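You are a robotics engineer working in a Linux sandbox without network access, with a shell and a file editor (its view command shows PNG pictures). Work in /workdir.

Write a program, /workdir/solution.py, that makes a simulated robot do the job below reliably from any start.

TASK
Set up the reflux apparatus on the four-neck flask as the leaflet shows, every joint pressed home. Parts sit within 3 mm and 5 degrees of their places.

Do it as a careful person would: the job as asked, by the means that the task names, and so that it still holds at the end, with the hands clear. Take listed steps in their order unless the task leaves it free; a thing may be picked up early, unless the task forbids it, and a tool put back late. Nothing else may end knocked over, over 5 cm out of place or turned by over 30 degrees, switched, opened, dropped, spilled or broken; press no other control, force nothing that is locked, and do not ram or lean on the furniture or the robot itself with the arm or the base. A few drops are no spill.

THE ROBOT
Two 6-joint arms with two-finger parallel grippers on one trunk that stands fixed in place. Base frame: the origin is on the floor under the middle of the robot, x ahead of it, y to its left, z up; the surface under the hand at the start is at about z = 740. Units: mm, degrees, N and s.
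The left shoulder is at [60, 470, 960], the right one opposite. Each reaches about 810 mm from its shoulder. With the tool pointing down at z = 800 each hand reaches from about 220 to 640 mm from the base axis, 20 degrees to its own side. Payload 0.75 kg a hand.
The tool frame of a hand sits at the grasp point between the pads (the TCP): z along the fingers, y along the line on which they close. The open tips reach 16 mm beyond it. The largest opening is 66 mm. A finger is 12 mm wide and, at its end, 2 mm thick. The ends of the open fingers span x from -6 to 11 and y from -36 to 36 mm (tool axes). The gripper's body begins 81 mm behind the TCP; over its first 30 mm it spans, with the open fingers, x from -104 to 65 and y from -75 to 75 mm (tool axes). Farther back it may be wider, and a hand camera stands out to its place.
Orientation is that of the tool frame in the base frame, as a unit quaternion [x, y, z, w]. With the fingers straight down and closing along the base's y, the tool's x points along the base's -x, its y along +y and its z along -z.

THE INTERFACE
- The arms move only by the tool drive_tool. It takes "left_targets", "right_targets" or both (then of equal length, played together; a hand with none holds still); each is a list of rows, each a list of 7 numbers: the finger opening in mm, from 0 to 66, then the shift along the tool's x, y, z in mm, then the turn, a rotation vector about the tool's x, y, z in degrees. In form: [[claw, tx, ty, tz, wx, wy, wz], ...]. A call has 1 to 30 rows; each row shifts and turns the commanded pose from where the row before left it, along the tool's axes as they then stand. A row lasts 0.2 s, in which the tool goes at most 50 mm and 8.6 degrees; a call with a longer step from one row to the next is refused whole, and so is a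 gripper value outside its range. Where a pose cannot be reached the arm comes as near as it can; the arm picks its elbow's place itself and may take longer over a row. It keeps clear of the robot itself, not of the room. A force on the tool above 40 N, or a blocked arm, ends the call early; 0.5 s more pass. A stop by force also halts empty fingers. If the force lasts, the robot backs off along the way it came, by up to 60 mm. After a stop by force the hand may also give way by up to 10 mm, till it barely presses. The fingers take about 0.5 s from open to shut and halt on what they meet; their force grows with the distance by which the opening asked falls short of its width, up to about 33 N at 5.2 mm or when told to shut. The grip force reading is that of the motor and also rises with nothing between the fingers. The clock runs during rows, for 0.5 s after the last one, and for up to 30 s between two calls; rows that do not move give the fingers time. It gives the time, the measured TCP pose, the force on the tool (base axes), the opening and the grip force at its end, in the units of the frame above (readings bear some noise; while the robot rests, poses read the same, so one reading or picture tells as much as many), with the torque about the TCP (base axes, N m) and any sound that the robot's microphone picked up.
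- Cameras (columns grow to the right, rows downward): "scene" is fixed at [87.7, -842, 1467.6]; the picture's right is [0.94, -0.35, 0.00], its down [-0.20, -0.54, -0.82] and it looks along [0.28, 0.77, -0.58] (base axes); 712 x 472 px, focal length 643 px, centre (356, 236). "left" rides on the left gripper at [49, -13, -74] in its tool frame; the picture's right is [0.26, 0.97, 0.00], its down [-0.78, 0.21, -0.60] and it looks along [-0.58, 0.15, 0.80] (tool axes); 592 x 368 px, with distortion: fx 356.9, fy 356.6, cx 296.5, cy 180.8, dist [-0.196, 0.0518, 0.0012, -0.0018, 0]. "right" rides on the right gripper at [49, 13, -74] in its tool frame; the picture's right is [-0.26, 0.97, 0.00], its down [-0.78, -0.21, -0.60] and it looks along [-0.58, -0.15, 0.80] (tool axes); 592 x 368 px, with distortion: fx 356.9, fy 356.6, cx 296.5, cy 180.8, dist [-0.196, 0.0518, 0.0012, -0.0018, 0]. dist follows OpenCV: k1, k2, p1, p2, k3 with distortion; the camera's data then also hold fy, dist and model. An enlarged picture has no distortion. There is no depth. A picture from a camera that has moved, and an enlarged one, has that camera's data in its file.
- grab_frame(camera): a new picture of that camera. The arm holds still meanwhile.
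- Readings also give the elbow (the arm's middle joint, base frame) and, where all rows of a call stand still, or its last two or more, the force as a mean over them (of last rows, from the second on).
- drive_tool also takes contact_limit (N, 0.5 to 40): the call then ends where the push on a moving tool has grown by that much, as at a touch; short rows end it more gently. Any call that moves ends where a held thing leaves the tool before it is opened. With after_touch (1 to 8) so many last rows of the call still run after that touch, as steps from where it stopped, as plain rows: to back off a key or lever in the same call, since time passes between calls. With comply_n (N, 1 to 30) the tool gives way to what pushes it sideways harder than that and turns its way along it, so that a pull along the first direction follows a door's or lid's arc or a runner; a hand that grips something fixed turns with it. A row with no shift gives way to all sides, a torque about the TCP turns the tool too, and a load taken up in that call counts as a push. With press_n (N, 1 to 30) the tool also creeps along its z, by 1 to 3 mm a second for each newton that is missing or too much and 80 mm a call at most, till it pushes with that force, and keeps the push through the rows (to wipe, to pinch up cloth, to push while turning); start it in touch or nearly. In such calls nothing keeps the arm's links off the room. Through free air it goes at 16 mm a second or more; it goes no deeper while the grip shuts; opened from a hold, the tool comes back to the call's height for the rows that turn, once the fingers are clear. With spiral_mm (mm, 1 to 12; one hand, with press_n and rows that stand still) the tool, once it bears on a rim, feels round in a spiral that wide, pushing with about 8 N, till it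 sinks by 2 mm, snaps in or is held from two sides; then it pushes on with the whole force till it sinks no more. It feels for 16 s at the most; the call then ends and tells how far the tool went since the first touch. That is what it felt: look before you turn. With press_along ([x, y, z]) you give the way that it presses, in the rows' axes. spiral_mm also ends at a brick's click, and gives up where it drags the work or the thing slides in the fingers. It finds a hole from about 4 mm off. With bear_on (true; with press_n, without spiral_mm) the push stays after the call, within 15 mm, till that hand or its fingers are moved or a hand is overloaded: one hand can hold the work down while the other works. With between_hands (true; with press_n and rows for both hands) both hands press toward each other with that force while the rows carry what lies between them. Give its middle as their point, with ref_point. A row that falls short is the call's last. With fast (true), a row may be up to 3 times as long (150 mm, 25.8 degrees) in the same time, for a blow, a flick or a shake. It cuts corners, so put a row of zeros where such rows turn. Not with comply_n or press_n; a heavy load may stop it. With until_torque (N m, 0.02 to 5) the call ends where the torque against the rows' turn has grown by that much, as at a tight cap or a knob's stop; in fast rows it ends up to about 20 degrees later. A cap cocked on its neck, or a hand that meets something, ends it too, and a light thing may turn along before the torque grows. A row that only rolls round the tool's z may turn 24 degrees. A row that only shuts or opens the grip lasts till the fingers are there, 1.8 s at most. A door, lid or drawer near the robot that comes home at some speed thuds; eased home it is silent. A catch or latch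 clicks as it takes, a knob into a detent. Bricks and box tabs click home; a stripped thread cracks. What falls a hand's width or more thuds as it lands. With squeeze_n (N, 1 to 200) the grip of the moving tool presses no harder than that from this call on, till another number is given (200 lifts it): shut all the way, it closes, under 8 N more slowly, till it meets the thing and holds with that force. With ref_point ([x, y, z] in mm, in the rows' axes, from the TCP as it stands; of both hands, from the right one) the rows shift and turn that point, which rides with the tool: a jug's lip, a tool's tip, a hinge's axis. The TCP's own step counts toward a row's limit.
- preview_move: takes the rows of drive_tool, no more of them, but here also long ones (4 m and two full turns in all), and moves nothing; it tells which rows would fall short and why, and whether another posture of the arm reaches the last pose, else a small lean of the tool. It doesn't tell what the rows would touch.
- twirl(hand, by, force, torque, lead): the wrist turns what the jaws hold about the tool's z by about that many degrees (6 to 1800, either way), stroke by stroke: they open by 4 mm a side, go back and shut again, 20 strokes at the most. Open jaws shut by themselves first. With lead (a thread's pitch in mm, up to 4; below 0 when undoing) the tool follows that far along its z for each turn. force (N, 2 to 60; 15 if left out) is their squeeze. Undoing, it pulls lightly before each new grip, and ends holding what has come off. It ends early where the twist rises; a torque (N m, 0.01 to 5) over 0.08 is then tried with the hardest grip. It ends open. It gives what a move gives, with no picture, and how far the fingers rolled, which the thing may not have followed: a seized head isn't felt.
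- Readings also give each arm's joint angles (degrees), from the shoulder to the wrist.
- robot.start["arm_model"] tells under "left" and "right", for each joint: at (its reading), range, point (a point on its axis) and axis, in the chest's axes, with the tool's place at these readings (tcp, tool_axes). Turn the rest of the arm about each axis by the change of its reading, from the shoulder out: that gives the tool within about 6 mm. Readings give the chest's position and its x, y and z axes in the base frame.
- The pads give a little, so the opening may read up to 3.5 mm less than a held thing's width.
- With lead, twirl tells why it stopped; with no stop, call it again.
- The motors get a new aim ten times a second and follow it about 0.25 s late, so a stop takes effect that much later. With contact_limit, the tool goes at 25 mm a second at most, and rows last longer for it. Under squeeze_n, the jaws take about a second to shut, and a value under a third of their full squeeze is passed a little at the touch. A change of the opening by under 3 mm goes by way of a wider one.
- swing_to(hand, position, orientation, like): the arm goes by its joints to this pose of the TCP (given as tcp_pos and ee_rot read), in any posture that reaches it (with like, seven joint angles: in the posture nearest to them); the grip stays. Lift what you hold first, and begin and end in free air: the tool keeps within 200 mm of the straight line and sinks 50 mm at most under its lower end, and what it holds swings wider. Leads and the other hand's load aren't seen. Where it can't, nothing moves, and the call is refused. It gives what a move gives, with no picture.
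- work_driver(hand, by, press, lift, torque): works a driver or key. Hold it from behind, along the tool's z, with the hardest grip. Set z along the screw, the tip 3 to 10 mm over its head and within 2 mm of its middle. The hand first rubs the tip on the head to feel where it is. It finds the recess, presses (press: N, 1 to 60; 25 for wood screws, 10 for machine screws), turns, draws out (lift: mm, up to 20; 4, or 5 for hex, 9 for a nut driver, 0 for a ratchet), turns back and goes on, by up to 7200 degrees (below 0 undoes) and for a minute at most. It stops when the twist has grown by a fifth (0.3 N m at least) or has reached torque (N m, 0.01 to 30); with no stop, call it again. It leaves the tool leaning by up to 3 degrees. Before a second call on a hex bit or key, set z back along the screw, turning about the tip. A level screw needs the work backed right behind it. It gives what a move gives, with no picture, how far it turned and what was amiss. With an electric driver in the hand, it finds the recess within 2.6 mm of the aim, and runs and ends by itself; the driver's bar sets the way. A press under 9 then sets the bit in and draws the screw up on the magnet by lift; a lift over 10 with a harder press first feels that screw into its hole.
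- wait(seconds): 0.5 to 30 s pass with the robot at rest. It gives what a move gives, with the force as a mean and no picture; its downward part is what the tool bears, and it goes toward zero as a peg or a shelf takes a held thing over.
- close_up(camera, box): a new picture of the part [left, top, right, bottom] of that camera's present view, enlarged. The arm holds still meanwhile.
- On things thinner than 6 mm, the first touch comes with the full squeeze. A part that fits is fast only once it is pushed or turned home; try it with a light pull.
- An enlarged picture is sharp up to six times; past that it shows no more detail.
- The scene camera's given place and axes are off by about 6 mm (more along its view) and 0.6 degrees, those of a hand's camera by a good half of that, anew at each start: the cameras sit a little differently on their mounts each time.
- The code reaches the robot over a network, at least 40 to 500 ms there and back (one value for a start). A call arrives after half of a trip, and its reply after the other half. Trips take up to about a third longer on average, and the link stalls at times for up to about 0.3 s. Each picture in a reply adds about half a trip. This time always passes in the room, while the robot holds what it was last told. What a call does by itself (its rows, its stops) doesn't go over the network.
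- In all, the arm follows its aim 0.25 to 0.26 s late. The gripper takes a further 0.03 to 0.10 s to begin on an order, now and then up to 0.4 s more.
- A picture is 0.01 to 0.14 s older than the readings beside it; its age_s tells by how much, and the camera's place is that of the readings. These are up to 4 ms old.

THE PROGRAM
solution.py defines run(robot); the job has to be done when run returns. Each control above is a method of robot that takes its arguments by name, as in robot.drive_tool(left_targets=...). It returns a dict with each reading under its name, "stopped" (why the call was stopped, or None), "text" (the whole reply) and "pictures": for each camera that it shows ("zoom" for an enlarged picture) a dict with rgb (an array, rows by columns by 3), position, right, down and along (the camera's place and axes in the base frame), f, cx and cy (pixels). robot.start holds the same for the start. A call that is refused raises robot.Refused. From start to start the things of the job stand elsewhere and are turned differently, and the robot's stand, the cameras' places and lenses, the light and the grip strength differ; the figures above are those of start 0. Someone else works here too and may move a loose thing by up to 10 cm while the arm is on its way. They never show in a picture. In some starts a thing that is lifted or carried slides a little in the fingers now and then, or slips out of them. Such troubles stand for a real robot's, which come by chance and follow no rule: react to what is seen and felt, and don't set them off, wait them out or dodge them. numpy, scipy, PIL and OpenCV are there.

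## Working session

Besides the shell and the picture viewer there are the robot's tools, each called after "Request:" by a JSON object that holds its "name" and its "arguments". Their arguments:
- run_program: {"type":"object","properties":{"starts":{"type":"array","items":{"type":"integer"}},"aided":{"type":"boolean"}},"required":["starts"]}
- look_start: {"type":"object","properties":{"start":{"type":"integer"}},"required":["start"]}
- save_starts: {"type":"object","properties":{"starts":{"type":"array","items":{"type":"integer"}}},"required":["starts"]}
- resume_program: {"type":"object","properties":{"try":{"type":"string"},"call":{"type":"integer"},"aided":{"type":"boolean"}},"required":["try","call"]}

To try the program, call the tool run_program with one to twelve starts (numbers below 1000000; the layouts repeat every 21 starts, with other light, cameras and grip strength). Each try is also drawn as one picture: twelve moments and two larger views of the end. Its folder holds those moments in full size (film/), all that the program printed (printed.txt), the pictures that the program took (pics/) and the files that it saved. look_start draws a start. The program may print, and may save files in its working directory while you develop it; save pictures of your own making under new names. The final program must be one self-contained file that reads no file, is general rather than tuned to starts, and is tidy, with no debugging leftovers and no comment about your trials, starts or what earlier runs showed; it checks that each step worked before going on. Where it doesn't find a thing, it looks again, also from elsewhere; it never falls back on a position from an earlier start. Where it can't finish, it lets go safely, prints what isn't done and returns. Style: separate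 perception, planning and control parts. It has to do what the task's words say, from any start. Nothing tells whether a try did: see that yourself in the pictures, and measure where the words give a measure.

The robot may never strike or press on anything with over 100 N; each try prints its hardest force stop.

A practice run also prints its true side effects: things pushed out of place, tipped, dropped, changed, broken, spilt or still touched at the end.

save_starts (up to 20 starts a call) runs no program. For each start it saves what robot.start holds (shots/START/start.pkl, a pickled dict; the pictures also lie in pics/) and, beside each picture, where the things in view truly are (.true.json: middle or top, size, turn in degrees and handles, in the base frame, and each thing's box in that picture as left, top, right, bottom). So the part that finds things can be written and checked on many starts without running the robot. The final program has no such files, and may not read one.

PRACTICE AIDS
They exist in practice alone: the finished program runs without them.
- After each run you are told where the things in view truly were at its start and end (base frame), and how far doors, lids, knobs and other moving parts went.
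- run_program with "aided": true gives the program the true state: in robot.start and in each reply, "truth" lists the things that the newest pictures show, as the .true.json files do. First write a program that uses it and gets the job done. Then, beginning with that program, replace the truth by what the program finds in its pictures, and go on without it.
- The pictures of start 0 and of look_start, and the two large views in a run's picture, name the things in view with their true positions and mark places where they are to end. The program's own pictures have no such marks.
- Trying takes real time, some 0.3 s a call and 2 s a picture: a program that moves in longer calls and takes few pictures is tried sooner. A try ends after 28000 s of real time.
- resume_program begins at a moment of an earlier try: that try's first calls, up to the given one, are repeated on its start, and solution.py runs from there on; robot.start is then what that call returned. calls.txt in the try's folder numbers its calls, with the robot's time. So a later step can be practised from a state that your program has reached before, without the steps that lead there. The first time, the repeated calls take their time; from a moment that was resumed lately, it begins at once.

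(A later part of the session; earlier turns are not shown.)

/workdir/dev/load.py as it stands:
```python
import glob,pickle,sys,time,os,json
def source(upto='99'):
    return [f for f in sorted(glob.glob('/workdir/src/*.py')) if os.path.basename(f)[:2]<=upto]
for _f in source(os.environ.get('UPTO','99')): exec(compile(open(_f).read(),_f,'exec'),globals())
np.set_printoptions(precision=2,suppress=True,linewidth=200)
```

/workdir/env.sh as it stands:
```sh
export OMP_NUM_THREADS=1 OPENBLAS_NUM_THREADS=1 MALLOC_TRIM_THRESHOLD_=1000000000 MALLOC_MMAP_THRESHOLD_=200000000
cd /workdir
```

```bash
cd /workdir; cat src/37_search.py src/40_space.py; cat tmp/plan.py
```

```text
class Search:
    """Finds things anew from the marks in some views."""

    def __init__(self, world, views):
        self.world, self.views = world, views
        self.eyes = [world.eye(view.picture.camera, view.postures) for view in views]

    def _sights(self, label):
        """The eyes, directions and scores of all sights of a label."""
        rows = [np.zeros((0, 7))]
        for view, eye in zip(self.views, self.eyes):
            directions, scores = view.marks.sights(label, eye)
            rows.append(np.c_[np.tile(eye[:3, 3], (len(scores), 1)), directions, scores])
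        rows = np.concatenate(rows)
        rows = rows[np.argsort(-rows[:, 6])[:60]]
        return rows[:, :3], rows[:, 3:6], rows[:, 6]

    @staticmethod
    def _distinct(points, scores, apart, most):
        kept = []
        for i in np.argsort(-scores):
            x, y, z = points[i]
            if 150 < x < 800 and abs(y) < 900 and TABLE - 25 < z < 1400 and len(kept) < most:
                kept += [i] * all(norm(points[i] - points[j]) > apart for j in kept)
        return points[kept]

    def at_height(self, label, height, most=8):
        """Where sights of a label come down to a height."""
        eyes, directions, scores = self._sights(label)
        ways = (height - eyes[:, 2]) / np.minimum(directions[:, 2], -1e-3)
        return self._distinct(eyes + ways[:, None] * directions, scores * (ways > 0), 6, most)

    def crossings(self, label, slack, apart=6, most=5):
        """Where sights of a label from different eyes meet."""
        eyes, directions, scores = self._sights(label)
        a, b = np.triu_indices(len(eyes), 1)
        normals, between = np.cross(directions[a], directions[b]), eyes[b] - eyes[a]
        sines = np.maximum(norm(normals), 1e-6)
        ways = (np.cross(between, directions[b]) * normals).sum(1) / sines ** 2
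        misses = (between * normals).sum(1) / sines
        points = eyes[a] + ways[:, None] * directions[a] + unit(normals) * misses[:, None] / 2
        good = (sines > 0.12) & (ways > 50) & (np.abs(misses) < 2 * slack + 2)
        points = points[good]
        passes = norm(np.cross(points[:, None] - eyes, directions)) / (slack + 1)
        return self._distinct(points, (scores / (1 + passes ** 2)).sum(1) + sines[good], apart, most)

    def _standing_frames(self, shape):
        places = [self.at_height(label, TABLE + point[2]) for label, point in zip(shape.mark_labels, shape.mark_points)]
        for (here, a), (there, b) in itertools.combinations(zip(places, shape.mark_points), 2):
            length = norm((b - a)[:2])
            for first, second in itertools.product(here, there):
                if length > 45 and abs(norm((second - first)[:2]) - length) < 6 + 0.1 * length:
                    turn = about(2, heading(second - first) - heading(b - a))
                    yield pose(turn, (first + second - turn @ (a + b)) / 2)

    def _free_frames(self, shape, slack):
        central = [(self.crossings(label, slack), point[2]) for label, point in
                   zip(shape.mark_labels, shape.mark_points) if not point[:2].any()]
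        rolls = np.arange(0, 360, 15) if shape.name in FACINGS else [0]
        for (here, a), (there, b) in itertools.combinations(central, 2):
            for first, second in itertools.product(here, there):
                if abs(norm(second - first) - abs(b - a)) < 3 + 2 * slack:
                    frame = frame_along((first + second) / 2, (second - first) * np.sign(b - a))
                    yield from lifted(frame, -(a + b) / 2) @ pose(about(2, rolls))

    def locate(self, name, slack):
        """The frame that fits a thing's marks best, or None."""
        shape = SHAPES[name]
        frames = np.reshape([*(self._free_frames(shape, slack) if name in PARTS else self._standing_frames(shape))],
                            (-1, 4, 4))
        if name == 'leaflet':
            frames = frames[(np.abs(frames[:, 1, 3] - self.world.frame('stand')[1, 3]) < 200) & (frames[:, 0, 0] > 0.9)]
        if not len(frames):
            return None
        support = np.array([np.concatenate([view.marks.merits(shape, inverse(eye) @ some, slack).max(2, initial=0).sum(1)
                                            for some in np.array_split(frames, len(frames) // 100 + 1)])
                            for view, eye in zip(self.views, self.eyes)])
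        best = support.sum(0).argmax()
        return frames[best] if support[:, best].sum() > (2.2 if name in PARTS else 1.5) else None

    def hints(self, name):
        """Places at which single sights suggest a thing."""
        places = [self.at_height(label, TABLE + 0.7 * point[2] + 5, 2)
                  for label, point in zip(SHAPES[name].mark_labels, SHAPES[name].mark_points)]
        places = np.concatenate(places)
        return self._distinct(places, (norm(places[:, None] - places) < 80).sum(1), 100, 3)

    def clutter(self, postures):
        """Solids for the things nearby that are not of the job."""
        known, solids = self.world.solids(postures), Solids()
        tray = [(place, 88, 15) for place in self.at_height(LABELS.index('tray'), TABLE + 14)]
        others = [(place, 42, max(place[2] - TABLE, 15)) for place in self.crossings(LABELS.index('clutter'), 5, 25, 14)]
        for place, radius, height in tray + others:
            if height < 100 and known.distance(place, far=80) > 55:
                solids += Solids(upright(*place[:2], TABLE + height, 0), (radius, -1, height, 0, 0))
        return solids
# --------------------------------------------------------------------------
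# Planning: paths
# --------------------------------------------------------------------------
class Space:
    """How far one arm, with its opening and its load, stays from everything else."""

    FAR = 40.0
    LEAST_ROOM = 6.0
    SINGULAR = 12.0
    NEAREST_LOAD = 235.0

    def __init__(self, kinematics, hand, obstacles, opening, load=None):
        self.kinematics, self.obstacles = kinematics, obstacles
        balls = hand_balls(hand, opening)
        self.bulky = balls[balls[:, 2] < -70][:-3]
        self.load = np.zeros((0, 4)) if load is None else load
        self.centres = np.r_[balls[:, :3], self.load[:, :3]]
        self.radii = np.r_[balls[:, 3] + balls[:, 4], self.load[:, 3]]

    def _free(self, centres, radii):
        return self.obstacles.distance(centres, radii, self.FAR).min(-1)

    def hand_clearance(self, tool):
        return self._free(carry(tool, self.centres), self.radii)

    def arm_clearance(self, q):
        """Of the links from the room, and of the hand from its own arm; negative past a joint's end."""
        room = self.kinematics.room(q)
        tool, links, radius = link_balls(self.kinematics, np.nan_to_num(q))
        own = np.r_[self.bulky[:, :4], self.load]
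        apart = norm(carry(tool, own[:, :3])[..., None, :] - links[..., None, 1:, :]) - own[:, 3:] - radius
        behind = carry(tool, self.centres[[0, -1]])[..., 0].min(-1) - 110
        free = np.minimum.reduce([self._free(links, radius + 12), 5 * apart.min((-1, -2)), behind])
        return np.where(room > self.LEAST_ROOM, free, -50.0)

    def clearance(self, q):
        return np.minimum(self.arm_clearance(q), self.hand_clearance(self.kinematics.forward(np.nan_to_num(q))))

    def steady(self, q):
        """Whether postures keep away from a stretched wrist, where small moves need large turns."""
        return np.abs(np.nan_to_num(q[..., 4])) > self.SINGULAR + 4

    def route(self, start, goal, rng, tries=400):
        """Corner postures of a clear path, or None."""
        return Router(self, start, goal).search(rng, tries)


class Router:
    """Grows two trees of postures toward each other, then cuts the path short."""

    REACH = np.array([7.0, 7.0, 6.0, 3.0, 3.5, 1.5])    # mm of travel for each degree
    WIDE = 28.0

    def __init__(self, space, start, goal):
        self.space, self.ends = space, np.array([start, goal])
        self.slack = np.maximum(space.clearance(self.ends), -15) - 1
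        self.places = self._landmarks(self.ends)

    def _landmarks(self, q):
        return carry(self.space.kinematics.forward(q), [(0, 0, 0), (-90, 0, -110), (0, 70, -80)])

    def _length(self, step):
        return norm(step * self.REACH)

    def _clear_share(self, a, b):
        """The share of the way from a to b that keeps its distance, which grows away from the ends."""
        count = int(self._length(b - a) / 14) + 1
        q = a + (b - a) * np.arange(1, count + 1)[:, None] / count
        away = norm(self._landmarks(q)[:, None] - self.places).max(-1)
        fine = self.space.clearance(q) >= np.minimum((self.slack + 0.2 * away).min(1), self.WIDE)
        if abs(b[3] - a[3]) > 0.4 * abs(b[4] - a[4]):
            fine &= np.abs(q[:, 4]) > min(self.space.SINGULAR, np.abs(self.ends[:, 4]).min() - 1)
        if len(self.space.load):
            loads = carry(self.space.kinematics.forward(np.r_[self.ends, q]), self.space.load[:, :3].mean(0))
            fine &= loads[2:, 0] > min(self.space.NEAREST_LOAD + 40, loads[:2, 0].min() - 10)
        return 1.0 if fine.all() else max(0, fine.argmin() - 1) / count

    def _sample(self, rng):
        share = rng.random()
        spread = rng.choice([0.25, 0.6, 1.2]) * np.array([25, 25, 25, 40, 40, 50])
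        return self.ends[0] + share * (self.ends[1] - self.ends[0]) + spread * rng.normal(size=6) - [0, 8, 4, 0, 0, 0]

    def _grow(self, tree, target):
        nearest = min(tree, key=lambda path: self._length(path[-1] - target))
        share = self._clear_share(nearest[-1], target)
        if share > 0:
            tree.append(nearest + [nearest[-1] + share * (target - nearest[-1])])
        return share

    def search(self, rng, tries):
        if self._clear_share(*self.ends) == 1:
            return list(self.ends)
        trees = [[[self.ends[0]]], [[self.ends[1]]]]
        for turn in range(tries):
            first, second = trees[turn % 2], trees[1 - turn % 2]
            if self._grow(first, self._sample(rng)) > 0 and self._grow(second, first[-1][-1]) == 1:
                return self._shorten(trees[0][-1] + trees[1][-1][-2::-1], rng)
        return None

    def _shorten(self, path, rng):
        for _ in range(30):
            if len(path) < 3:
                break
            i, j = sorted(rng.choice(len(path) - 1, 2, replace=False))
            a, b = (path[k] + share * (path[k + 1] - path[k]) for k, share in zip((i, j), rng.random(2)))
            if self._clear_share(a, b) == 1:
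                path = path[:i + 1] + [a, b] + path[j + 1:]
        k = 1
        while k < len(path) - 1:
            if self._clear_share(path[k - 1], path[k + 1]) == 1:
                del path[k]
            else:
                k += 1
        return path
import sys; sys.path.insert(0,'/workdir/dev')
from load import *
class A:
    def __init__(s,q): s.q=q; s.width=66.
def setup(d):
    import rec
    start,P=rec.read(d+'/pics.pkl'); start['pictures']={p['cam']:dict(p,rgb=rec.rgb(p)) for p in P[:3]}; D=pickle.load(open(d+'/fit.pkl','rb')); w=World(start)
    for k,F in D['poses'].items():
        if k[:4]=='leaf':
            if abs(F[1,3]-D['poses']['stand'][1,3])>200: continue
            k='leaflet'
        w.put(k,F,[1]*6)
    arms={h:A(None) for h in HANDS}; p=Planner(w,arms); p.explored=True
    for h in HANDS: arms[h].q=p.parked(h)
    return w,p,arms
def desc(r):
    z=r.hold[:3,2]; a=angle_between(z,-UP)*(1 if r.hold[2,0]<0 else -1); return '%s h%.0f a%.0f o%.0f m%.1f'%(r.hand[0],(r.hold[2,3]+7*z[2]),a,r.opening-r.width,r.merit)
if __name__=='__main__':
  for d in sys.argv[1:]:
    w,p,arms=setup(d); t0=time.process_time(); out=[]
    for name in SEATS:
        faced=name in FACINGS; r=p.picking(name,faced); o=name[:4]+' '
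        if r is None: out.append(o+'NOPICK'); w.put(name,p.seat(name),[1]*6); continue
        o+=desc(r)
        for i in range(4):
            w.put(name,inverse(r.hold),[1]*6,r.hand); arms[r.hand].q=r.posture; arms[r.hand].width=r.width-1; arms[other(r.hand)].q=p.parked(other(r.hand)); arms[other(r.hand)].width=66
            s=p.seating(name,faced)
            if s: o+='/%.1f'%s.merit; break
            h=p.handover(name,faced)
            if not h: o+=' NOHAND'; break
            r=h[1]; o+=' >>'+desc(r)
        out.append(o); w.put(name,p.seat(name),[1]*6)
        for h in HANDS: arms[h].q=p.parked(h); arms[h].width=66
    print(d[-4:],round(time.process_time()-t0),' | '.join(out),flush=True)
```

```bash
cd /workdir; cat src/45_grasps.py
```

```text
# --------------------------------------------------------------------------
# Planning: grasps, viewpoints and places
# --------------------------------------------------------------------------
NO_WAY = -1000.0
BACK = 45.0         # mm that a hand comes straight in, and goes straight out
HOVER = 18.0        # mm between a part's tip and its socket before it goes in


@dataclass
class Grasps:
    """Ways to hold a part. Those of one kind differ only by a turn about the part's axis."""
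    holds: np.ndarray       # the tool's pose in the part's frame
    widths: np.ndarray
    merits: np.ndarray
    kinds: np.ndarray

    def __getitem__(self, index):
        return Grasps(self.holds[index], self.widths[index], self.merits[index], self.kinds[index])

    @classmethod
    def turned(cls, hold, width, turns):
        count = len(turns)
        return cls(pose(about(2, turns)) @ hold, np.full(count, width), np.zeros(count), np.zeros(count, int))

    def best_of_kind(self, values):
        """For each grasp, the best of the values that grasps of its kind have."""
        best = np.full(self.kinds.max() + 1, NO_WAY)
        np.maximum.at(best, self.kinds, values)
        return best[self.kinds]


@cache
def grasps_of(name):
    """All grasps across a part's axis: by height, by slant to the axis, by depth in the fingers and by turn."""
    shape, slants, rows = PARTS[name], np.array([20, 40, 55, 70, 90, 115, 140]), []
    for low, high, radius in shape.grips:
        heights = np.arange(high, low + 3, -2.5) if high - low < 20 else np.arange(high - 6, low + 3, -12)
        height, slant, depth = combinations(heights, np.r_[0, slants, -slants, 180], (7, 11.5))
        cosine, sine = np.cos(np.radians(slant)), np.abs(np.sin(np.radians(slant)))
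        down, up = (np.minimum((16 + way * np.sign(cosine) * depth) / (np.abs(cosine) + 1e-6), 6 / (sine + 1e-6))
                    for way in (-1, 1))
        contact = np.minimum(height + up, high) - np.maximum(height - down, low)
        merit = np.minimum(contact, 14) / 9 - np.abs(height - shape.middle) / 150 - 0.7 * (depth > 10)
        merit += 0.3 * ((slant > -100) & (slant < 30))
        rows.append(np.c_[height, slant, depth, np.full(len(height), 2 * radius), merit][contact > 6.5])
    rows = np.concatenate(rows)
    kinds, turns = combinations(np.arange(len(rows)), np.arange(0, 360, 15))
    height, slant, depth, widths, merits = rows[kinds].T
    holds = lifted(upright(0, 0, height, turns) @ pose(about(1, 180 - slant)), -depth)
    grasps = Grasps(holds, widths, merits, kinds)
    return grasps[hand_gaps('right', holds[:, None], widths + 4, shape.solids, 2).min((1, 2)) > -0.3]


@dataclass
class Reach:
    """How an arm takes a part from a place, or brings it there."""
    hand: str
    frame: np.ndarray       # of the part in that place
    hold: np.ndarray
    width: float
    opening: float
    posture: np.ndarray
    merit: float


class Planner:
    """Chooses hands, grasps, postures and viewpoints for the world as it is known."""

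    PARKED = np.array([-20.0, -35, 125, 0, 70, 0])
    SPARES = (26, 13)       # mm by which the fingers open wider than what they hold

    def __init__(self, world, arms):
        self.world, self.arms = world, arms
        self.rng = np.random.default_rng(0)
        self.explored = False

    @property
    def postures(self):
        return {hand: arm.q for hand, arm in self.arms.items()}

    @property
    def openings(self):
        return {hand: arm.width for hand, arm in self.arms.items()}

    def parked(self, hand):
        return self.PARKED * (-1 if hand == 'left' else 1) ** np.array([1, 0, 0, 1, 0, 1])

    def room(self, without=()):
        """All that stands in the way, but for the arms and what they hold."""
        held = [name for name, holder in self.world.holders.items() if holder]
        solids = self.world.solids(self.postures, [*without, *held]) + PLATFORM + TABLETOP
        x, y = self.world.frame('leaflet')[:2, 3] if 'leaflet' in self.world.anchors else (620, 0)
        for beside in (-840, -420, 420, 840) + (0,) * ('leaflet' not in self.world.anchors):
            solids += SHAPES['leaflet'].solids.at(upright(x, y + beside, TABLE, 0))
        solids += Solids(pose(place=(x + 197, 0, 1000)), (100, 1500, 1000, 0, 0))
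        if not self.explored:
            solids += Solids(pose(place=(500, 0, TABLE)), (300, 1500, 255, 0, 0))
        return solids

    def load(self, hand):
        """Balls, in the tool's frame, that cover what a hand holds."""
        loads = [np.c_[carry(self.world.local(name), SHAPES[name].balls[:, :3]), SHAPES[name].balls[:, 3]]
                 for name, holder in self.world.holders.items() if holder == hand]
        return np.concatenate([np.zeros((0, 4)), *loads])

    def arm(self, hand, q=None, opening=None):
        """An arm with its load, as it stands in the other's way."""
        q = self.arms[hand].q if q is None else q
        kinematics, load = self.world.kinematics(hand), self.load(hand)
        solids = arm_solids(kinematics, hand, q, opening or self.arms[hand].width)
        return solids + Solids.balls(carry(kinematics.forward(q), load[:, :3]), load[:, 3])

    def space(self, hand, also=Solids(), opening=None):
        obstacles = self.room() + self.arm(other(hand)) + also
        return Space(self.world.kinematics(hand), hand, obstacles, opening or self.arms[hand].width, self.load(hand))

    def seat(self, name):
        """The frame that a part has when it is home."""
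        host, socket = SEATS[name]
        mouth = self.world.frame(host) @ SHAPES[host].sockets[socket]
        return lifted(mouth, -PARTS[name].depth) @ pose(about(2, FACINGS.get(name, 0)))

    def way_out(self, name):
        """The straight move that frees a part from where it rests."""
        frame = self.world.frame(name)
        sleeves = [self.world.frame(host) @ mouth for host in self.world.anchors
                   for mouth in SHAPES[host].sockets.values() if host != name and not self.world.holders[host]]
        for x, y, z in (carry(inverse(frame), mouth[:3, 3]) for mouth in sleeves):
            if np.hypot(x, y) < 8 and 0 < z < PARTS[name].depth + 5:
                return frame[:3, 2] * (z + HOVER)
        return 35 * UP

    def _ease(self, hand, ways):
        """Both wrist postures along ways of the tool, and how many degrees they have to spare."""
        kinematics = self.world.kinematics(hand)
        paths = kinematics.nearest(ways[:, None], kinematics.postures(ways[:, 0])[:, :, None])
        bent = np.nan_to_num(paths[..., 4] * np.sign(paths[..., :1, 4])) - Space.SINGULAR
        return paths, np.minimum(kinematics.room(paths), bent).min(-1) - Space.LEAST_ROOM

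    def assess(self, hand, name, frames, grasps, lift, obstacles, slack=0.0):
        """Merits, postures and openings for coming in open, and for going out shut along the lift."""
        frames = np.broadcast_to(frames, grasps.holds.shape)
        tools, count = frames @ grasps.holds, len(grasps.holds)
        ways = np.stack([tools, *(lifted(tools, -share * BACK) for share in (0.3, 0.65, 1)),
                         *(shifted(tools, share * lift) for share in (0.3, 0.65, 1))], 1)
        paths, ease = self._ease(hand, ways)
        tips = hand_balls(hand, 0)[:, 2] > -10

        def comfort(chosen, steps, openings):
            gaps = hand_gaps(hand, ways[chosen][:, steps], openings, obstacles, 20).min(1) + slack
            near, far = gaps[:, tips].min(1), gaps[:, ~tips].min(1)
            return np.where(np.minimum(near, far) > 0.3, np.sqrt(np.clip(near / 4, 0, 1)) + np.clip(far / 12, 0, 1), NO_WAY)

        merits, openings = np.full(count, NO_WAY), np.zeros(count)
        chosen = np.nonzero(ease.max(1) > 0)[0]
        chosen = chosen[comfort(chosen, [0], grasps.widths[chosen]) > 0]
        for spare in self.SPARES:
            opening = grasps.widths[chosen] + spare
            merit = comfort(chosen, [0, 1, 2, 3], opening) + spare / 40
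            own = hand_gaps(hand, (inverse(frames[chosen])[:, None] @ ways[chosen, :3]), opening, PARTS[name].solids, 3)
            better = (merit > np.maximum(merits[chosen], 0)) & (own.min((1, 2)) + slack > 1.5)
            merits[chosen[better]], openings[chosen[better]] = merit[better], opening[better]
        chosen = chosen[merits[chosen] > 0]
        merits[chosen] += comfort(chosen, [4, 5, 6], grasps.widths[chosen])
        chosen = chosen[merits[chosen] > 0]
        links = np.full((count, 2), -1.0)
        space = Space(self.world.kinematics(hand), hand, obstacles, Arm.WIDEST)
        links[chosen] = space.arm_clearance(paths[chosen][:, :, [0, 3, 6]]).min(-1)
        travel = norm(np.nan_to_num(paths[:, :, 0]) - self.arms[hand].q) / 400
        both = np.where(links > 0, merits[:, None] + np.minimum(links / 20, 1) + np.minimum(ease / 15, 1) - travel, NO_WAY)
        return np.maximum(both.max(1), NO_WAY), paths[np.arange(count), both.argmax(1), 0], openings

    def _best(self, hand, frames, grasps, assessed, more=0.0):
        merits, postures, openings = assessed
        total = merits + more
        if not len(total) or total.max() < NO_WAY / 2:
            return None
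        i = (total + self.rng.normal(0, 0.02, len(total))).argmax()
        frame = np.broadcast_to(frames, grasps.holds.shape)[i]
        return Reach(hand, frame, grasps.holds[i], grasps.widths[i], openings[i], postures[i], total[i])

    def _at_seat(self, hand, name, frames, grasps, slack=0.0):
        obstacles = self.room([name]) + self.arm(other(hand), self.parked(other(hand)))
        lift = self.seat(name)[:3, 2] * (PARTS[name].depth + HOVER)
        return self.assess(hand, name, frames, grasps, lift, obstacles, slack)

    def _seating_merits(self, hand, name, faced):
        """For each grasp, how well it would bring the part home."""
        grasps = grasps_of(name)
        merits = self._at_seat(hand, name, self.seat(name), grasps)[0] + grasps.merits
        return merits if faced else grasps.best_of_kind(merits)

    def _in_hand(self, name):
        hand = self.world.holders[name]
        return hand, inverse(self.world.local(name)), self.arms[hand].width + 1

    def seating(self, name, faced):
        """How the hand that holds a part brings it home, or None."""
        hand, hold, width = self._in_hand(name)
        turns = np.array([0.0]) if faced else np.arange(0, 360, 7.5)
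        grasps = Grasps.turned(hold, width, 0 * turns)
        frames = self.seat(name) @ pose(about(2, turns))
        return self._best(hand, frames, grasps, self._at_seat(hand, name, frames, grasps, slack=2.0))

    def _sharing(self, hand, hold, width, grasps):
        """The gaps that the other hand, taking these grasps, keeps from this one as it holds and leaves."""
        balls = [(lifted(hold, -back), hand_balls(hand, width + spare))
                 for back, spare in ((0, 0), (0, self.SPARES[1]), (BACK / 3, self.SPARES[1]))]
        giver = sum((Solids.balls(b[:, :3], b[:, 3] + b[:, 4]).at(frame) for frame, b in balls), Solids())
        gaps = hand_gaps(other(hand), grasps.holds[:, None], grasps.widths, giver, 10).min((1, 2))
        ways = np.stack([lifted(grasps.holds[gaps > 2], -back) for back in (0, BACK / 3, BACK)], 1)
        coming = hand_gaps(other(hand), ways, grasps.widths[gaps > 2] + self.SPARES[1], giver, 10).min((1, 2))
        gaps[gaps > 2] = np.minimum(gaps[gaps > 2], coming)
        return gaps

    def _some(self, merits, count):
        """The indices of a varied choice among the good ones."""
        order = np.argsort(-merits - self.rng.uniform(0, 1.5, len(merits)))[:count]
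        return order[merits[order] > NO_WAY / 2]

    def picking(self, name, faced, shun=()):
        """How to pick a part up, best so that the same grasp brings it home; or None."""
        grasps, frame, lift = grasps_of(name), self.world.frame(name), self.way_out(name)
        picks = {hand: self.assess(hand, name, frame, grasps, lift,
                                   self.room([name]) + self.arm(other(hand), self.parked(other(hand)))) for hand in HANDS}
        seats = {hand: self._seating_merits(hand, name, faced) for hand in HANDS}
        for failed in shun:
            alike = angle_between((frame @ grasps.holds)[:, :3, 2], (failed.frame @ failed.hold)[:3, 2]) < 25
            picks[failed.hand][0][alike] -= 1.5
        options = [self._best(hand, frame, grasps, picks[hand], seats[hand]) for hand in HANDS]
        for hand in HANDS if not any(options) else ():
            onward = np.full(len(grasps.kinds), NO_WAY)
            takers = self._some(seats[other(hand)], 150)
            for i in self._some(picks[hand][0] + grasps.merits, 20):
                gaps = self._sharing(hand, grasps.holds[i], grasps.widths[i], grasps[takers])
                onward[i] = np.max((seats[other(hand)][takers] + gaps / 3)[gaps > 2], initial=0)
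            options.append(self._best(hand, frame, grasps, picks[hand], onward + grasps.merits))
        return max(filter(None, options), key=lambda reach: reach.merit, default=None)

    def handover(self, name, faced):
        """The giver's and the taker's reach for passing a part to the other hand in the air, or None."""
        giver, hold, width = self._in_hand(name)
        taker, grasps, room = other(giver), grasps_of(name), self.room([name])
        onward = self._seating_merits(taker, name, faced)
        onward = np.where(onward > 0, onward, grasps.merits - 4)
        some = self._some(onward, 2500)
        gaps = self._sharing(giver, hold, width, grasps[some])
        onward = np.where(gaps > 2, onward[some] + gaps / 3, NO_WAY)
        kept = self._some(onward, 40)
        middles = self.rng.uniform((270, -260, 880), (430, 260, 1120), (4000, 3))
        frames = lifted(pose(Rotation.random(4000, self.rng).as_matrix(), middles), -hold[2, 3])
        held = Grasps.turned(hold, width, np.zeros(4000))
        giving = self.assess(giver, name, frames, held, 0 * UP, room, slack=2.0)
        balls = PARTS[name].balls
        free = room.distance(carry(frames, balls[:, :3]), balls[:, 3]).min(1) > 35
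        a, b = combinations(self._some(np.where(free, giving[0], NO_WAY), 150), kept)
        taking = self.assess(taker, name, frames[a], grasps[some[b]], 0 * UP, room)
        total = giving[0][a] + taking[0] + onward[b]
        for i in self._some(total, 60):
            gift = Reach(giver, frames[a[i]], hold, width, width + self.SPARES[1], giving[1][a[i]], total[i])
            take = self._best(taker, gift.frame, grasps[some[b[[i]]]], [values[[i]] for values in taking])
            take.opening = take.width + self.SPARES[1]
            if all(self._links_clear(first, second) for first, second in ((gift, take), (take, gift))):
                return gift, take
        return None

    def _links_clear(self, moving, resting):
        """Whether the links of an arm that comes or goes straight keep clear of the other arm."""
        kinematics = self.world.kinematics(moving.hand)
        path = kinematics.nearest(lifted(moving.frame @ moving.hold, [0, -BACK]), moving.posture)
        standing = arm_solids(self.world.kinematics(resting.hand), resting.hand, resting.posture, resting.opening)
        return Space(kinematics, moving.hand, standing, moving.opening).arm_clearance(path).min() > 10

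    def resting(self, name):
        """How the hand that holds a part sets it down on a free spot of the table, or None."""
        hand, hold, width = self._in_hand(name)
        shape, count = PARTS[name], 3000
        x, y, yaw, roll = self.rng.uniform((290, -420, 0, 0), (560, 420, 360, 360), (count, 4)).T
        tilt = self.rng.choice([90, 90, 0] if shape.length < 100 else [90], count)
        frames = lifted(upright(x, y, TABLE, yaw) @ pose(about(1, tilt) @ about(2, roll)), -shape.middle)
        lowest = (carry(frames, shape.balls[:, :3])[..., 2] - shape.balls[:, 3]).min(1)
        frames[:, 2, 3] = np.where(tilt, frames[:, 2, 3] + TABLE - lowest, TABLE) + 1
        things = self.world.solids(self.postures, [name])
        free = things.distance(carry(frames, shape.balls[:, :3]), shape.balls[:, 3]).min(1)
        grasps = Grasps.turned(hold, width, np.zeros(count))
        assessed = self.assess(hand, name, frames, grasps, 35 * UP, self.room([name]) + self.arm(other(hand)), slack=1.0)
        return self._best(hand, frames, grasps, assessed, np.where(free > 20, free / 25 + 2 * (tilt == 0), NO_WAY))

    def viewpoints(self, hand, points, about_things, doubt=np.eye(3), also=Solids(), nearest=230.0):
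        """Postures, the best first, from which a hand's camera sees the points and lessens a doubt most."""
        count, kinematics, arm = 1200, self.world.kinematics(hand), self.arms[hand]
        bearing, dip, roll, aside, over, away = self.rng.uniform(
            (-180, 0, -180, -0.15, -0.3, nearest), (180, 80, 180, 0.15, -0.05, nearest + 250), (count, 6)).T
        turns = about(2, bearing) @ about(1, 90 + dip) @ about(2, np.where(np.arange(count) % 3, roll / 4 - 90, roll))
        eyes = pose(turns, points.mean(0) - away[:, None] * (turns @ unit(np.c_[aside, over, np.ones(count)])[..., None])[..., 0])
        q = np.r_[[arm.q], kinematics.postures(eyes @ inverse(self.world.mount(hand))).reshape(-1, 6)]
        space = self.space(hand, also)
        q = q[(kinematics.room(q) > 10) & space.steady(q)]
        q = q[space.clearance(q) > 25]
        eyes = kinematics.forward(q) @ self.world.mount(hand)
        seen = carry(inverse(eyes), points.mean(0))
        aimed = norm(seen[:, :2] - seen[:, 2:] * (0, -0.2)) < 0.27 * seen[:, 2]
        q, eyes, seen = q[aimed], eyes[aimed], seen[aimed]
        screens = self.world.solids(self.postures, about_things) + self.arm_screen(other(hand))
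        shown = in_sight(np.tile(points, (len(q), 1)), np.repeat(eyes[:, :3, 3], len(points), 0), screens, clear=3)
        along = unit(points.mean(0) - eyes[:, :3, 3])
        gain = 8 * (np.eye(3) - along[:, :, None] * along[:, None]) / np.trace(doubt)
        left = np.trace(np.linalg.solve(np.eye(3) + doubt @ gain, doubt), axis1=1, axis2=2) / np.trace(doubt)
        merits = 3 * shown.reshape(-1, len(points)).mean(1) - 3 * left - seen[:, 2] / 400 - norm(q - arm.q) / 300
        order = np.argsort(-merits)[:4]
        return list(zip(merits[order], q[order]))

    def arm_screen(self, hand):
        return arm_solids(self.world.kinematics(hand), hand, self.arms[hand].q, self.arms[hand].width, margin=0)
```

```bash
cd /workdir; cat dev/exp.py dev/rec.py dev/survey.py dev/labels.py dev/show.py dev/pack.py; sed -n 1,30p dev/fitthings.py
```

```text
import sys; sys.path.insert(0,'/workdir/dev')
from load import *
SAG=np.array([0,.16,.15,.5,.35,.5]); FRIC=np.array([.33,.25,.47,.12,.04,.12]); EPS=np.array([.15,.2,.2,.5,.5,.5])
OFF0={'right':np.array([0.35,0,-0.3,-1.37,1.37,-0.5]),'left':np.array([0.8,0.8,-0.5,-3,1.1,-2.75])*[-1,1,1,-1,1,-1]}
class XArm:
    def __init__(s,robot,h):
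        s.robot=robot;s.h=h;s.k=Kinematics(robot.start,h);s.read(robot.start);s.aim=s.q.copy();s.claw=66.;s.play=np.zeros(6);s.off=OFF0[h].copy()
    def read(s,r):
        s.r=r;h=s.h; s.T=pose(Rotation.from_quat(r[h+'_ee_rot']).as_matrix(),r[h+'_tcp_pos']); s.q=s.k.nearest(s.T,s.k.joints(r,h)); s.F=np.array(r[h+'_ft_force']); s.w=r[h+'_grip_width']
    def true(s): return s.k.forward(s.q+s.off)
    def jq(s,T,near=None): return s.k.nearest(T,s.q if near is None else near)-s.off
    def send(s,aims,**kw):
        rows=[];cur=s.aim;T=s.k.forward(cur)
        for a in aims:
            g=gap(s.k.forward(cur),s.k.forward(a)); n=int(max(norm(g[:3])/45,norm(g[3:])/8,abs(a-cur).max()/10))+1
            for i in range(n):
                d=inverse(T)@s.k.forward(cur+(a-cur)*(i+1)/n); t=d[:3,3].round(1); w=turn_of(d[:3,:3]).round(2); T=T@pose(rotation(w),t); rows.append([float(s.claw),*map(float,t),*map(float,w)])
            cur=a
        for i in range(0,len(rows),30):
            s.read(s.robot.drive_tool(**{s.h+'_targets':rows[i:i+30]},**kw))
            if s.r['stopped']: print('STOP',s.r['stopped']); s.aim=s.q.copy(); return
        s.aim=cur
    def lead(s,q):
        ld=s.k.loads(q); return -SAG*ld+(FRIC+[0,.055,0,0,0,0]*abs(ld))*s.play
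    def follow(s,qs,sync=True,extra=0,**kw):
        qs=np.array(qs); assert (s.k.room(qs)>0).all(),qs
        aims=[]; q0=s.q
        for q,d in zip(qs,np.diff(np.r_[[s.q],qs],axis=0)):
            s.play=np.where(abs(d)>.01,np.sign(d),s.play); aims.append(q+s.lead(q)+extra)
        s.send(aims,**kw)
        if sync and not s.r['stopped']: s.aim=s.aim+(s.q-qs[-1])*min(1,.5+abs(qs[-1]-q0).max()/10)
    def delta(s,T,point):
        A=s.true(); J=np.stack([np.r_[carry(B,point)-carry(A,point),gap(A,B)[3:]]/.01 for B in s.k.forward(s.q+s.off+.01*np.eye(6))],1)
        e=np.r_[carry(T,point)-carry(A,point),gap(A,T)[3:]]; free=np.ones(6,bool)
        for _ in range(4):
            d=np.zeros(6); d[free]=np.linalg.lstsq(J[:,free],e,rcond=.003)[0]; free[:3]&=~((d*s.play<0)&(abs(d)<.35))[:3]
        return d
    def step(s,T,point,**kw):
        d=s.delta(T,point); s.follow([s.q+d*u for u in (.6,1)],**kw); return carry(s.true(),point)-carry(T,point)
    def joint(s,q,step=6):
        n=int(abs(q-s.q).max()/step)+2; t=np.arange(1,n+1)/n; s.follow(s.q+(q-s.q)*(t*t*(3-2*t))[:,None])
    def line(s,T,step=15,**kw):
        A=s.true(); g=gap(A,T); n=int(max(norm(g[:3])/step,norm(g[3:])/5))+2; t=np.arange(1,n+1)/n; qs=[];q=s.q
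        for u in t*t*(3-2*t): q=s.jq(nudged(A,g*u),q); qs.append(q)
        s.follow(qs,**kw)
    def settle(s,T,point=(0,0,0),tol=.8,n=5):
        E=[]
        for i in range(n+1):
            e=carry(T,point)-carry(s.true(),point); E.append(round(float(norm(e)),1))
            if norm(e)<tol or i==n: break
            s.step(T,point)
        return E
    def grip(s,w,**kw): s.claw=w; s.send([s.aim]*4,**kw)
    def still(s,n=3,**kw):
        s.read(s.robot.drive_tool(**{s.h+'_targets':[[float(s.claw),0,0,0,0,0,0]]*n},**kw)); return s.r
    def jac(s):
        T=s.k.forward(s.q); return np.stack([gap(T,s.k.forward(s.q+.01*e))/.01 for e in np.eye(6)],1)
    def txt(s):
        return ' | '.join(l for l in s.r['text'].split('\n') if not l.startswith(('left_','right_','chest','time','left joints','right joints')))
def truth(robot,name,cam='scene'):
    r=robot.grab_frame(camera=cam); t=[t for t in r['truth'] if name in t['name']]
    return (np.array(t[0]['centre']),t[0]['tilt'],t[0]['yaw'],t[0]['size']) if t else None
def toolR(az,pitch,roll=0): return about(2,az)@about(1,180-pitch)@about(2,roll)
def neck(S,k):
    if k=='C': return S@pose(np.eye(3),(0,0,159))
    az={'L':90,'F':180,'R':270}[k]; return S@pose(about(2,az))@pose(about(1,28),(49.1,0,145))
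import pickle,cv2,numpy as np,time
class Recorder:
    """dev only: passes calls through and logs pictures with readings and truth"""
    def __init__(s,robot):
        s.robot=robot; s.start=robot.start; s.Refused=robot.Refused; s.last={k:v for k,v in robot.start.items() if k not in('pictures',)}; s.pics=[]; s.note={}; s.truth=list(robot.start.get('truth') or []); s.calls=0; s.f=open('pics.pkl','wb')
        pickle.dump({k:v for k,v in robot.start.items() if k!='pictures'},s.f); s.wide={}
        for cam,p in robot.start['pictures'].items(): s.keep(cam,None,p,robot.start.get('truth'))
    def keep(s,cam,box,p,truth):
        d={k:v for k,v in p.items() if k!='rgb'}
        d.update(cam=cam,box=box,truth=truth,call=s.calls,note=pickle.loads(pickle.dumps(s.note() if callable(s.note) else s.note)),read={k:v for k,v in s.last.items() if k.startswith(('left','right','time'))},size=p['rgb'].shape[1::-1],
          jpg=cv2.imencode('.jpg',p['rgb'][...,::-1],[cv2.IMWRITE_JPEG_QUALITY,96,cv2.IMWRITE_JPEG_SAMPLING_FACTOR,cv2.IMWRITE_JPEG_SAMPLING_FACTOR_444])[1])
        pickle.dump(d,s.f); s.f.flush()
    def __getattr__(s,name):
        def call(**kw):
            s.calls+=1; r=getattr(s.robot,name)(**kw)
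            if 'left_tcp_pos' in r: s.last=r
            for k,p in (r.get('pictures') or {}).items(): s.keep(kw.get('camera',k),kw.get('box'),p,r.get('truth'))
            if r.get('pictures'): s.truth=r.get('truth') or []
            return r
        return call
def read(path):
    out=[]
    with open(path,'rb') as f:
        try:
            while True: out.append(pickle.load(f))
        except (EOFError,pickle.UnpicklingError): pass
    return out[0],out[1:]
def rgb(p): return cv2.imdecode(p['jpg'],1)[...,::-1].copy()
from load import *
from rec import Recorder
NAMES={'red septum':'septum','thermometer adapter':'adapter','dropping funnel':'funnel','bulb condenser':'condenser','yellow thermometer':'thermometer','green stopper':'stopper','drying tube':'drying tube'}
def camT(p): return pose(Rotation.from_matrix(np.column_stack([p['right'],p['down'],p['along']])).as_matrix(),p['position'])
def run(robot,N=64):
    R=Recorder(robot); arms={h:Arm(R,h) for h in HANDS}; rng=np.random.default_rng(int(abs(R.start['left_tcp_pos'][1]*10)))
    mount={h:inverse(arms[h].tool)@camT(R.start['pictures'][h]) for h in HANDS}; things={}; orange=[]; wide=dict(R.start['pictures'])
    def note():
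        for t in R.truth:
            k=t['name'] if t['name'] in NAMES else (t['name'],round(t['size'][2]),round(t['centre'][1]/200) if t['name']=='leaflet' else 0); things[k]=t
    def shot(cam,box=None):
        r=R.grab_frame(camera=cam) if box is None else R.close_up(camera=cam,box=[float(b) for b in box]); note(); p=r['pictures'][cam if box is None else 'zoom']
        if box is None: wide[cam]=p
        H=cv2.cvtColor(p['rgb'],cv2.COLOR_RGB2HSV); m=((H[...,0]>12)&(H[...,0]<23)&(H[...,1]>100)&(H[...,2]>90)).astype('u1'); n,_,st,ce=cv2.connectedComponentsWithStats(m); T=camT(p)
        for s,c in zip(st[1:],ce[1:]):
            d=T[:3,:3]@[(c[0]-p['cx'])/p['f'],(c[1]-p['cy'])/p['f'],1]; z=(812-T[2,3])/d[2]; X=T[:3,3]+z*d
            if z>0 and 1500<s[4]*(z/p['f'])**2<6000 and 300<X[0]<600 and abs(X[1])<350: orange.append(X)
    def space(h,high):
        o=HANDS[h=='left']; S=arm_solids(arms[o].kinematics,o,arms[o].q,66,2)+PLATFORM+Solids(pose(place=(760,0,1000)),(45,2000,1000,0,0))
        if high: S+=Solids(pose(place=(500,0,740)),(300,2000,250,0,0))+Solids(pose(place=(700,0,740)),(120,2000,270,0,0))
        else:
            S+=Solids(pose(place=(*np.median(orange,0)[:2],740))@pose(place=(20,0,0)),(105,-1,240,0,0))+Solids(pose(place=(500,-850,740)),(300,300,200,0,0))+Solids(pose(place=(500,850,740)),(300,250,200,0,0))
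            for t in things.values():
                if t['name']=='leaflet': S+=SHAPES['leaflet'].solids.at(upright(*t['centre'][:2],740,t['yaw']+90))
                elif t['tilt']>3: S+=Solids(pose(place=t['centre']),(t['size'][2]/2,-1,t['foot_top_z'][1]-t['centre'][2],0,0))
                else: S+=Solids(upright(*t['centre'],t['yaw']),(*np.array(t['size'])/2,0,0))
        S.sizes[:,4]+=12
        return Space(arms[h].kinematics,h,S,66)
    def view(h,target,near,far,high):
        sp=space(h,high); n=300; a=arms[h]
        C=about(2,rng.uniform(-180,180,n))@about(1,90+rng.uniform(8,80,n))@about(2,np.where(rng.random(n)<.7,rng.normal(-90,30,n),rng.uniform(-180,180,n)))
        d=np.exp(rng.uniform(np.log(near),np.log(far)))*rng.uniform(.9,1.3,n); ray=unit(np.c_[rng.normal(0,.12,n),rng.normal(-.12,.12,n),np.ones(n)])
        q=a.kinematics.postures(pose(C,target-d[:,None]*np.einsum('nij,nj->ni',C,ray))@inverse(mount[h])).reshape(-1,6)
        q=q[(a.kinematics.room(q)>10)&sp.steady(q)]
        if not len(q): return False
        q=q[(sp.clearance(q)>18)&(a.kinematics.forward(q)[:,2,3]>800)]
        for g in q[np.argsort(norm((q-a.q)*[2,2,2,1,1,.6])+rng.uniform(0,200,len(q)))][:2]:
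            r=sp.route(a.q,g,rng,120)
            if r:
                a.claw=float(rng.choice([66,66,66,66,66,66,66,50,32,25]))
                try: a.travel(r[1:])
                except Setback as e: print(e,a.q-g,g,'|',[l for l in a.text.split('\n') if not l.startswith(('left_','right_','chest','time'))]); a.aim=a.reading.copy()
                return True
        return False
    def zoom(cam,target,lo,hi):
        p=wide[cam]; T=camT(p) if cam=='scene' else arms[cam].tool@mount[cam]; Y=carry(inverse(T),target); u=Y[:2]/Y[2]*p['f']+[p['cx'],p['cy']]; W=np.array(p['rgb'].shape[1::-1])
        z=np.clip(np.exp(rng.uniform(np.log(lo),np.log(hi)))*Y[2]/p['f'],1.4,6); half=W/z/2
        if Y[2]<0 or (u<0).any() or (u>W).any(): return
        u=np.clip(u+rng.normal(size=2)*half*.25,half,W-half); shot(cam,np.r_[u-half,u+half])
    def pick():
        x=rng.random(); P=[t for k,t in things.items() if k in NAMES]; O=[t for k,t in things.items() if k not in NAMES and abs(t['centre'][1])<600]
        if x<.25 and orange: return np.r_[np.median(orange,0)[:2],880]
        L=P if x<.88 else O; w=np.array([3. if t['tilt']>3 else 1 for t in L]); t=L[rng.choice(len(L),p=w/w.sum())]; return np.array(t['centre'])+[0,0,rng.uniform(-.3,.3)*t['size'][2]*(t['tilt']<3)]
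    R.truth=R.start['truth']; note(); R.grab_frame(camera='scene')
    for h,x,y in (('left',400,600),('right',400,-600),('left',450,350),('right',450,-300),('left',450,100),('right',450,-100),('left',560,150),('right',560,-150),('left',330,50),('right',330,-50)):
        if view(h,np.array([x,y,760.]),380,480,True): shot(h)
    shot('scene'); print(np.median(orange,0),len(orange),len(things))
    for i in range(N):
        t=pick(); H=list(HANDS) if rng.random()<.5+t[1]/700 else list(HANDS[::-1])
        for h in H:
            if view(h,t,130,430,False):
                shot(h)
                if rng.random()<.35: zoom(h,t,1.3,3.2)
                break
        if rng.random()<.2: zoom('scene',pick(),.8,2.5)
    shot('scene'); pickle.dump(np.median(orange,0),open('stand.pkl','wb'))
"""marks of every well-posed picture of the given runs -> marks.pkl in each"""
from fitthings import *
LABELS=sorted({l for s in SHAPES.values() for l,_ in s.marks})+['clutter','tray']
def marks_of(p,C,poses,other,bodies):
    out=[]; solids={k:shape_of(k).solids.at(F) for k,F in poses.items()}; I=inverse(C)
    items=[(k,[l for l,_ in shape_of(k).marks],carry(F,[m for _,m in shape_of(k).marks])) for k,F in poses.items()]
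    for i,t in enumerate(other):
        solids[i]=others_of([t]); items.append((i,['tray' if t['size'][2]<35 and t['size'][0]>100 else 'clutter'],np.array([t['centre']],float)))
    for k,L,X in items:
        Y=carry(I,X); ok=p.shows(Y,-12)
        if not ok.any(): continue
        S=bodies
        for j,s in solids.items():
            if j!=k: S=S+s
        vis=in_sight(X,C[:3,3],S,3 if k in PARTS else 8)&p.shows(Y,1)
        if k in('stand','holder','rack'): vis&=in_sight(X,C[:3,3],solids[k],20)|np.isin(L,['stand liquid','stand clamp'])
        if str(k)[:4]=='leaf': vis&=carry(inverse(poses[k]),C[:3,3])[0]<-60
        for l,u,y,v in zip(np.array(L)[ok],p.pixels(Y[ok]),Y[ok],vis[ok]): out.append((LABELS.index(l),*u,p.focal[0]/y[2],v))
    return np.array(out,'f4').reshape(-1,5)
if __name__=='__main__':
  for d in sys.argv[1:]:
    start,K,pics=load_run(d); D=pickle.load(open(d+'/fit.pkl','rb')); M=Model(K,pics); M.x=D['x']; out=[]
    for p,q in zip(pics,D['q']):
        C=D['Ts'][p.g]
        if q<.38 and not(q==0 and D['n'][p.g]>40): continue
        out.append(dict(jpg=p.raw['jpg'],marks=marks_of(p,C,D['poses'],D['other'],screens_for(K,M,p,{},Solids(),C)),cam=p.camera))
    pickle.dump(out,open(d+'/marks.pkl','wb')); print(d,len(out),len(pics),sum(o['marks'][:,4].sum() for o in out),flush=True)
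from fitthings import *
d=sys.argv[1]; start,K,pics=load_run(d); D=pickle.load(open(d+'/fit.pkl','rb')); M=Model(K,pics); M.x=D['x']; o=others_of(D['other'])
idx=[int(a) for a in sys.argv[2:]]; ims=[]
for i in idx:
    p=pics[i]; C=D['Ts'][p.g]; im=draw(p,C,D['poses'],screens_for(K,M,p,D['poses'],o,C),1.3); im=cv2.resize(im,(770,480),interpolation=cv2.INTER_AREA); cv2.putText(im,'%d q%.2f n%d'%(i,D['q'][i],D['n'][p.g]),(5,18),0,.6,(0,0,255),2); ims.append(im)
cv2.imwrite('/workdir/tmp/v.png',np.vstack([np.hstack(ims[i:i+2]) for i in range(0,len(ims),2)]))
"""nets/x.pkl -> src/95_network.py"""
import sys,pickle,io,lzma,base64,numpy as np
def pack(P,step):
    order=['stem','enc00']+[n for l in(1,2,3) for n in(f'down{l}',f'enc{l}0',f'enc{l}1')]+[n for l in(2,1,0) for n in(f'up{l}',f'dec{l}')]+['hid','out']; A=[]
    for n in order:
        W=P[n]; k=3 if n[:3] in('ste','enc','dec') else 1; s=(np.sqrt((W*W).mean(0))*step*{'stem':.15,'out':.15,'hid':.2,'enc00':.4,'dec0':.4,'up0':.4,'down1':.4}.get(n,.7 if n[3]=='1' or n=='up1' else 1)).astype('f2')
        A+=[np.clip(np.round(W/s),-127,127).astype('i1').reshape(k,k,-1,W.shape[1]),np.array([s,P[n+'b']],'f2')]
    f=io.BytesIO(); np.savez(f,*A); t=base64.b85encode(lzma.compress(f.getvalue(),filters=[dict(id=lzma.FILTER_LZMA2,preset=9|lzma.PRESET_EXTREME,lc=0,lp=0,pb=0)])).decode()
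    return t,{**P,**{n:(a*b[0].astype('f4')).reshape(P[n].shape) for n,a,b in zip(order,A[::2],A[1::2])}}
if __name__=='__main__':
    t,_=pack(pickle.load(open(sys.argv[1],'rb')),float(sys.argv[2])); print(len(t))
    open('/workdir/src/95_network.py','w').write('# '+'-'*74+"\n# The weights of MarkFinder's network, layer by layer\n# "+'-'*74+'\nNETWORK = """\n'+'\n'.join(t[i:i+120] for i in range(0,len(t),120))+'\n"""\n')
"""stage 2: things' poses by edges, jointly with the SIFT points -> fit.pkl"""
from sfm import *
from survey import NAMES
def from_truth(t):
    c=np.array(t['centre'],float); n=NAMES.get(t['name'])
    if n:
        s=PARTS[n]; off={'funnel':3.5,'condenser':10.5}.get(n,0); L=210 if n=='thermometer' else s.length
        T=pose(about(2,t['yaw']+180*(n=='funnel'))@about(1,180*(t['tilt']>170)),c)@pose(place=(0,-off,-L/2)); return n,T
    if t['name']=='glassware holder': return ('rack' if t['size'][2]<50 else 'holder'),upright(*c[:2],740,t['yaw'])
    if t['name']=='leaflet': return 'leaflet %d'%c[1],upright(*c[:2],740,t['yaw']+90)
    return None,None
shape_of=lambda k:SHAPES['leaflet' if k[:4]=='leaf' else k]
def own_fingers(K,M,p,h=None):
    h=h or p.camera; b=hand_balls(h,p.width[h]); b=b[b[:,2]>-70]; return Solids.balls(carry(K[h].forward(p.q[h]+M.x[h][:6]),b[:,:3]),b[:,3]+1.5)
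def screens_for(K,M,p,poses,others,T=None,margin=0):
    S=others
    for k,F in poses.items(): S=S+shape_of(k).solids.at(F)
    for h in HANDS:
        if h==p.camera: S=S+(own_fingers(K,M,p) if T is None else own_fingers(K,M,p).at(T@inverse(M.cam(p))))
        else: S=S+arm_solids(K[h],h,p.q[h]+M.x[h][:6],p.width[h],margin)
    return S
def jac(L,C,F):
    Xw=carry(F,L[:,:3]); Y=carry(inverse(C),Xw); x=Y[:,:2]/Y[:,2:]; n=L[:,3:5]; JX=(np.c_[n,-(n*x).sum(1)]/Y[:,2:])@C[:3,:3].T
    return L[:,5]-(n*x).sum(1),-np.c_[JX,np.cross(Xw-C[:3,3],JX)*np.pi/180],np.c_[JX,np.cross(Xw-F[:3,3],JX)*np.pi/180]
def quick(views,shape,F,reaches,prior=None,hide=None):
    """fit one thing in fixed cameras; returns pose and score"""
    F0=F; S=shape.solids; out=[]
    for i,(p,C) in enumerate(views): out.append(visible_outline(p,C,shape,F,S.at(F)+(hide[i] if hide else Solids())))
    for reach in reaches:
        H=np.diag(1/np.array(prior,float)**2); g=H@gap(F,F0); sc=[]
```

```bash
. /workdir/env.sh; UPTO=60 python3 -m cProfile -s cumtime tmp/plan.py runs/018_start1008 2>&1 | head -40; cat tmp/a.log
```

```text
1008 39 adap r h46 a-20 o26 m14.6/6.6 | sept r h37 a0 o26 m14.5/6.5 | cond r h146 a-40 o26 m14.0/6.1 | funn l h127 a20 o26 m14.3/6.3 | dryi r h59 a-40 o26 m14.4/6.5 | stop r h36 a55 o13 m13.5/6.3 | ther r h164 a-55 o26 m14.1/6.4
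         920326 function calls (905718 primitive calls) in 40.538 seconds

   Ordered by: cumulative time

   ncalls  tottime  percall  cumtime  percall filename:lineno(function)
    395/1    0.008    0.000   40.539   40.539 {built-in method builtins.exec}
        1    0.002    0.002   40.539   40.539 plan.py:1(<module>)
        7    0.004    0.001   39.272    5.610 45_grasps.py:221(picking)
       35    0.095    0.003   37.454    1.070 45_grasps.py:140(assess)
      252   13.668    0.054   23.888    0.095 10_geometry.py:147(distance)
      217    0.071    0.000   23.645    0.109 22_body.py:18(hand_gaps)
       21    0.001    0.000   21.802    1.038 45_grasps.py:182(_at_seat)
       14    0.001    0.000   21.564    1.540 45_grasps.py:187(_seating_merits)
      140    0.068    0.000   19.251    0.138 45_grasps.py:149(comfort)
       35    1.020    0.029    9.331    0.267 40_space.py:26(arm_clearance)
    31909    6.341    0.000    6.341    0.000 {method 'reduce' of 'numpy.ufunc' objects}
      694    0.006    0.000    6.200    0.009 10_geometry.py:13(norm)
      694    4.044    0.006    6.193    0.009 _linalg.py:2623(norm)
       35    0.030    0.001    5.798    0.166 45_grasps.py:133(_ease)
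       35    0.444    0.013    4.885    0.140 20_kinematics.py:64(nearest)
    12078    0.048    0.000    4.208    0.000 fromnumeric.py:51(_wrapfunc)
     7221    0.029    0.000    4.131    0.001 fromnumeric.py:2018(nonzero)
     7221    4.047    0.001    4.047    0.001 {method 'nonzero' of 'numpy.ndarray' objects}
      105    3.490    0.033    3.490    0.033 10_geometry.py:99(wrapped)
      225    0.049    0.000    2.696    0.012 10_geometry.py:137(_within)
       70    0.549    0.008    2.320    0.033 20_kinematics.py:46(postures)
       35    0.001    0.000    2.033    0.058 40_space.py:20(_free)
       56    0.006    0.000    1.962    0.035 __init__.py:1(<module>)
        7    0.011    0.002    1.868    0.267 45_grasps.py:32(grasps_of)
      967    0.004    0.000    1.799    0.002 {method 'min' of 'numpy.ndarray' objects}
      967    0.002    0.000    1.795    0.002 _methods.py:45(_amin)
     7186    0.025    0.000    1.497    0.000 einsumfunc.py:1057(einsum)
     7186    1.472    0.000    1.472    0.000 {built-in method numpy._core._multiarray_umath.c_einsum}
     7962    0.018    0.000    1.451    0.000 {method 'max' of 'numpy.ndarray' objects}
     7962    0.008    0.000    1.433    0.000 _methods.py:41(_amax)
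     1726    1.088    0.001    1.093    0.001 10_geometry.py:58(carry)
    22014    0.052    0.000    1.047    0.000 {method 'sum' of 'numpy.ndarray' objects}
    22014    0.020    0.000    0.995    0.000 _methods.py:49(_sum)
    471/2    0.005    0.000    0.968    0.484 <frozen importlib._bootstrap>:1349(_find_and_load)
1830 68
/workdir/dev/train.py:35: RuntimeWarning: overflow encountered in exp
  m=cv2.dilate(z,np.ones((3,3),'u1')); i,j,l=np.nonzero((z==m)&(z>thr)); p=np.pad(1/(1+np.exp(-z)),((2,2),(2,2),(0,0))); o=np.arange(-2,3); w=p[i[:,None,None]+2+o[:,None],j[:,None,None]+2+o,l[:,None,None]]**2
2000 355 0.747 recall 0.674 median 2.04 p90 4.33 false/pic 16.50
```

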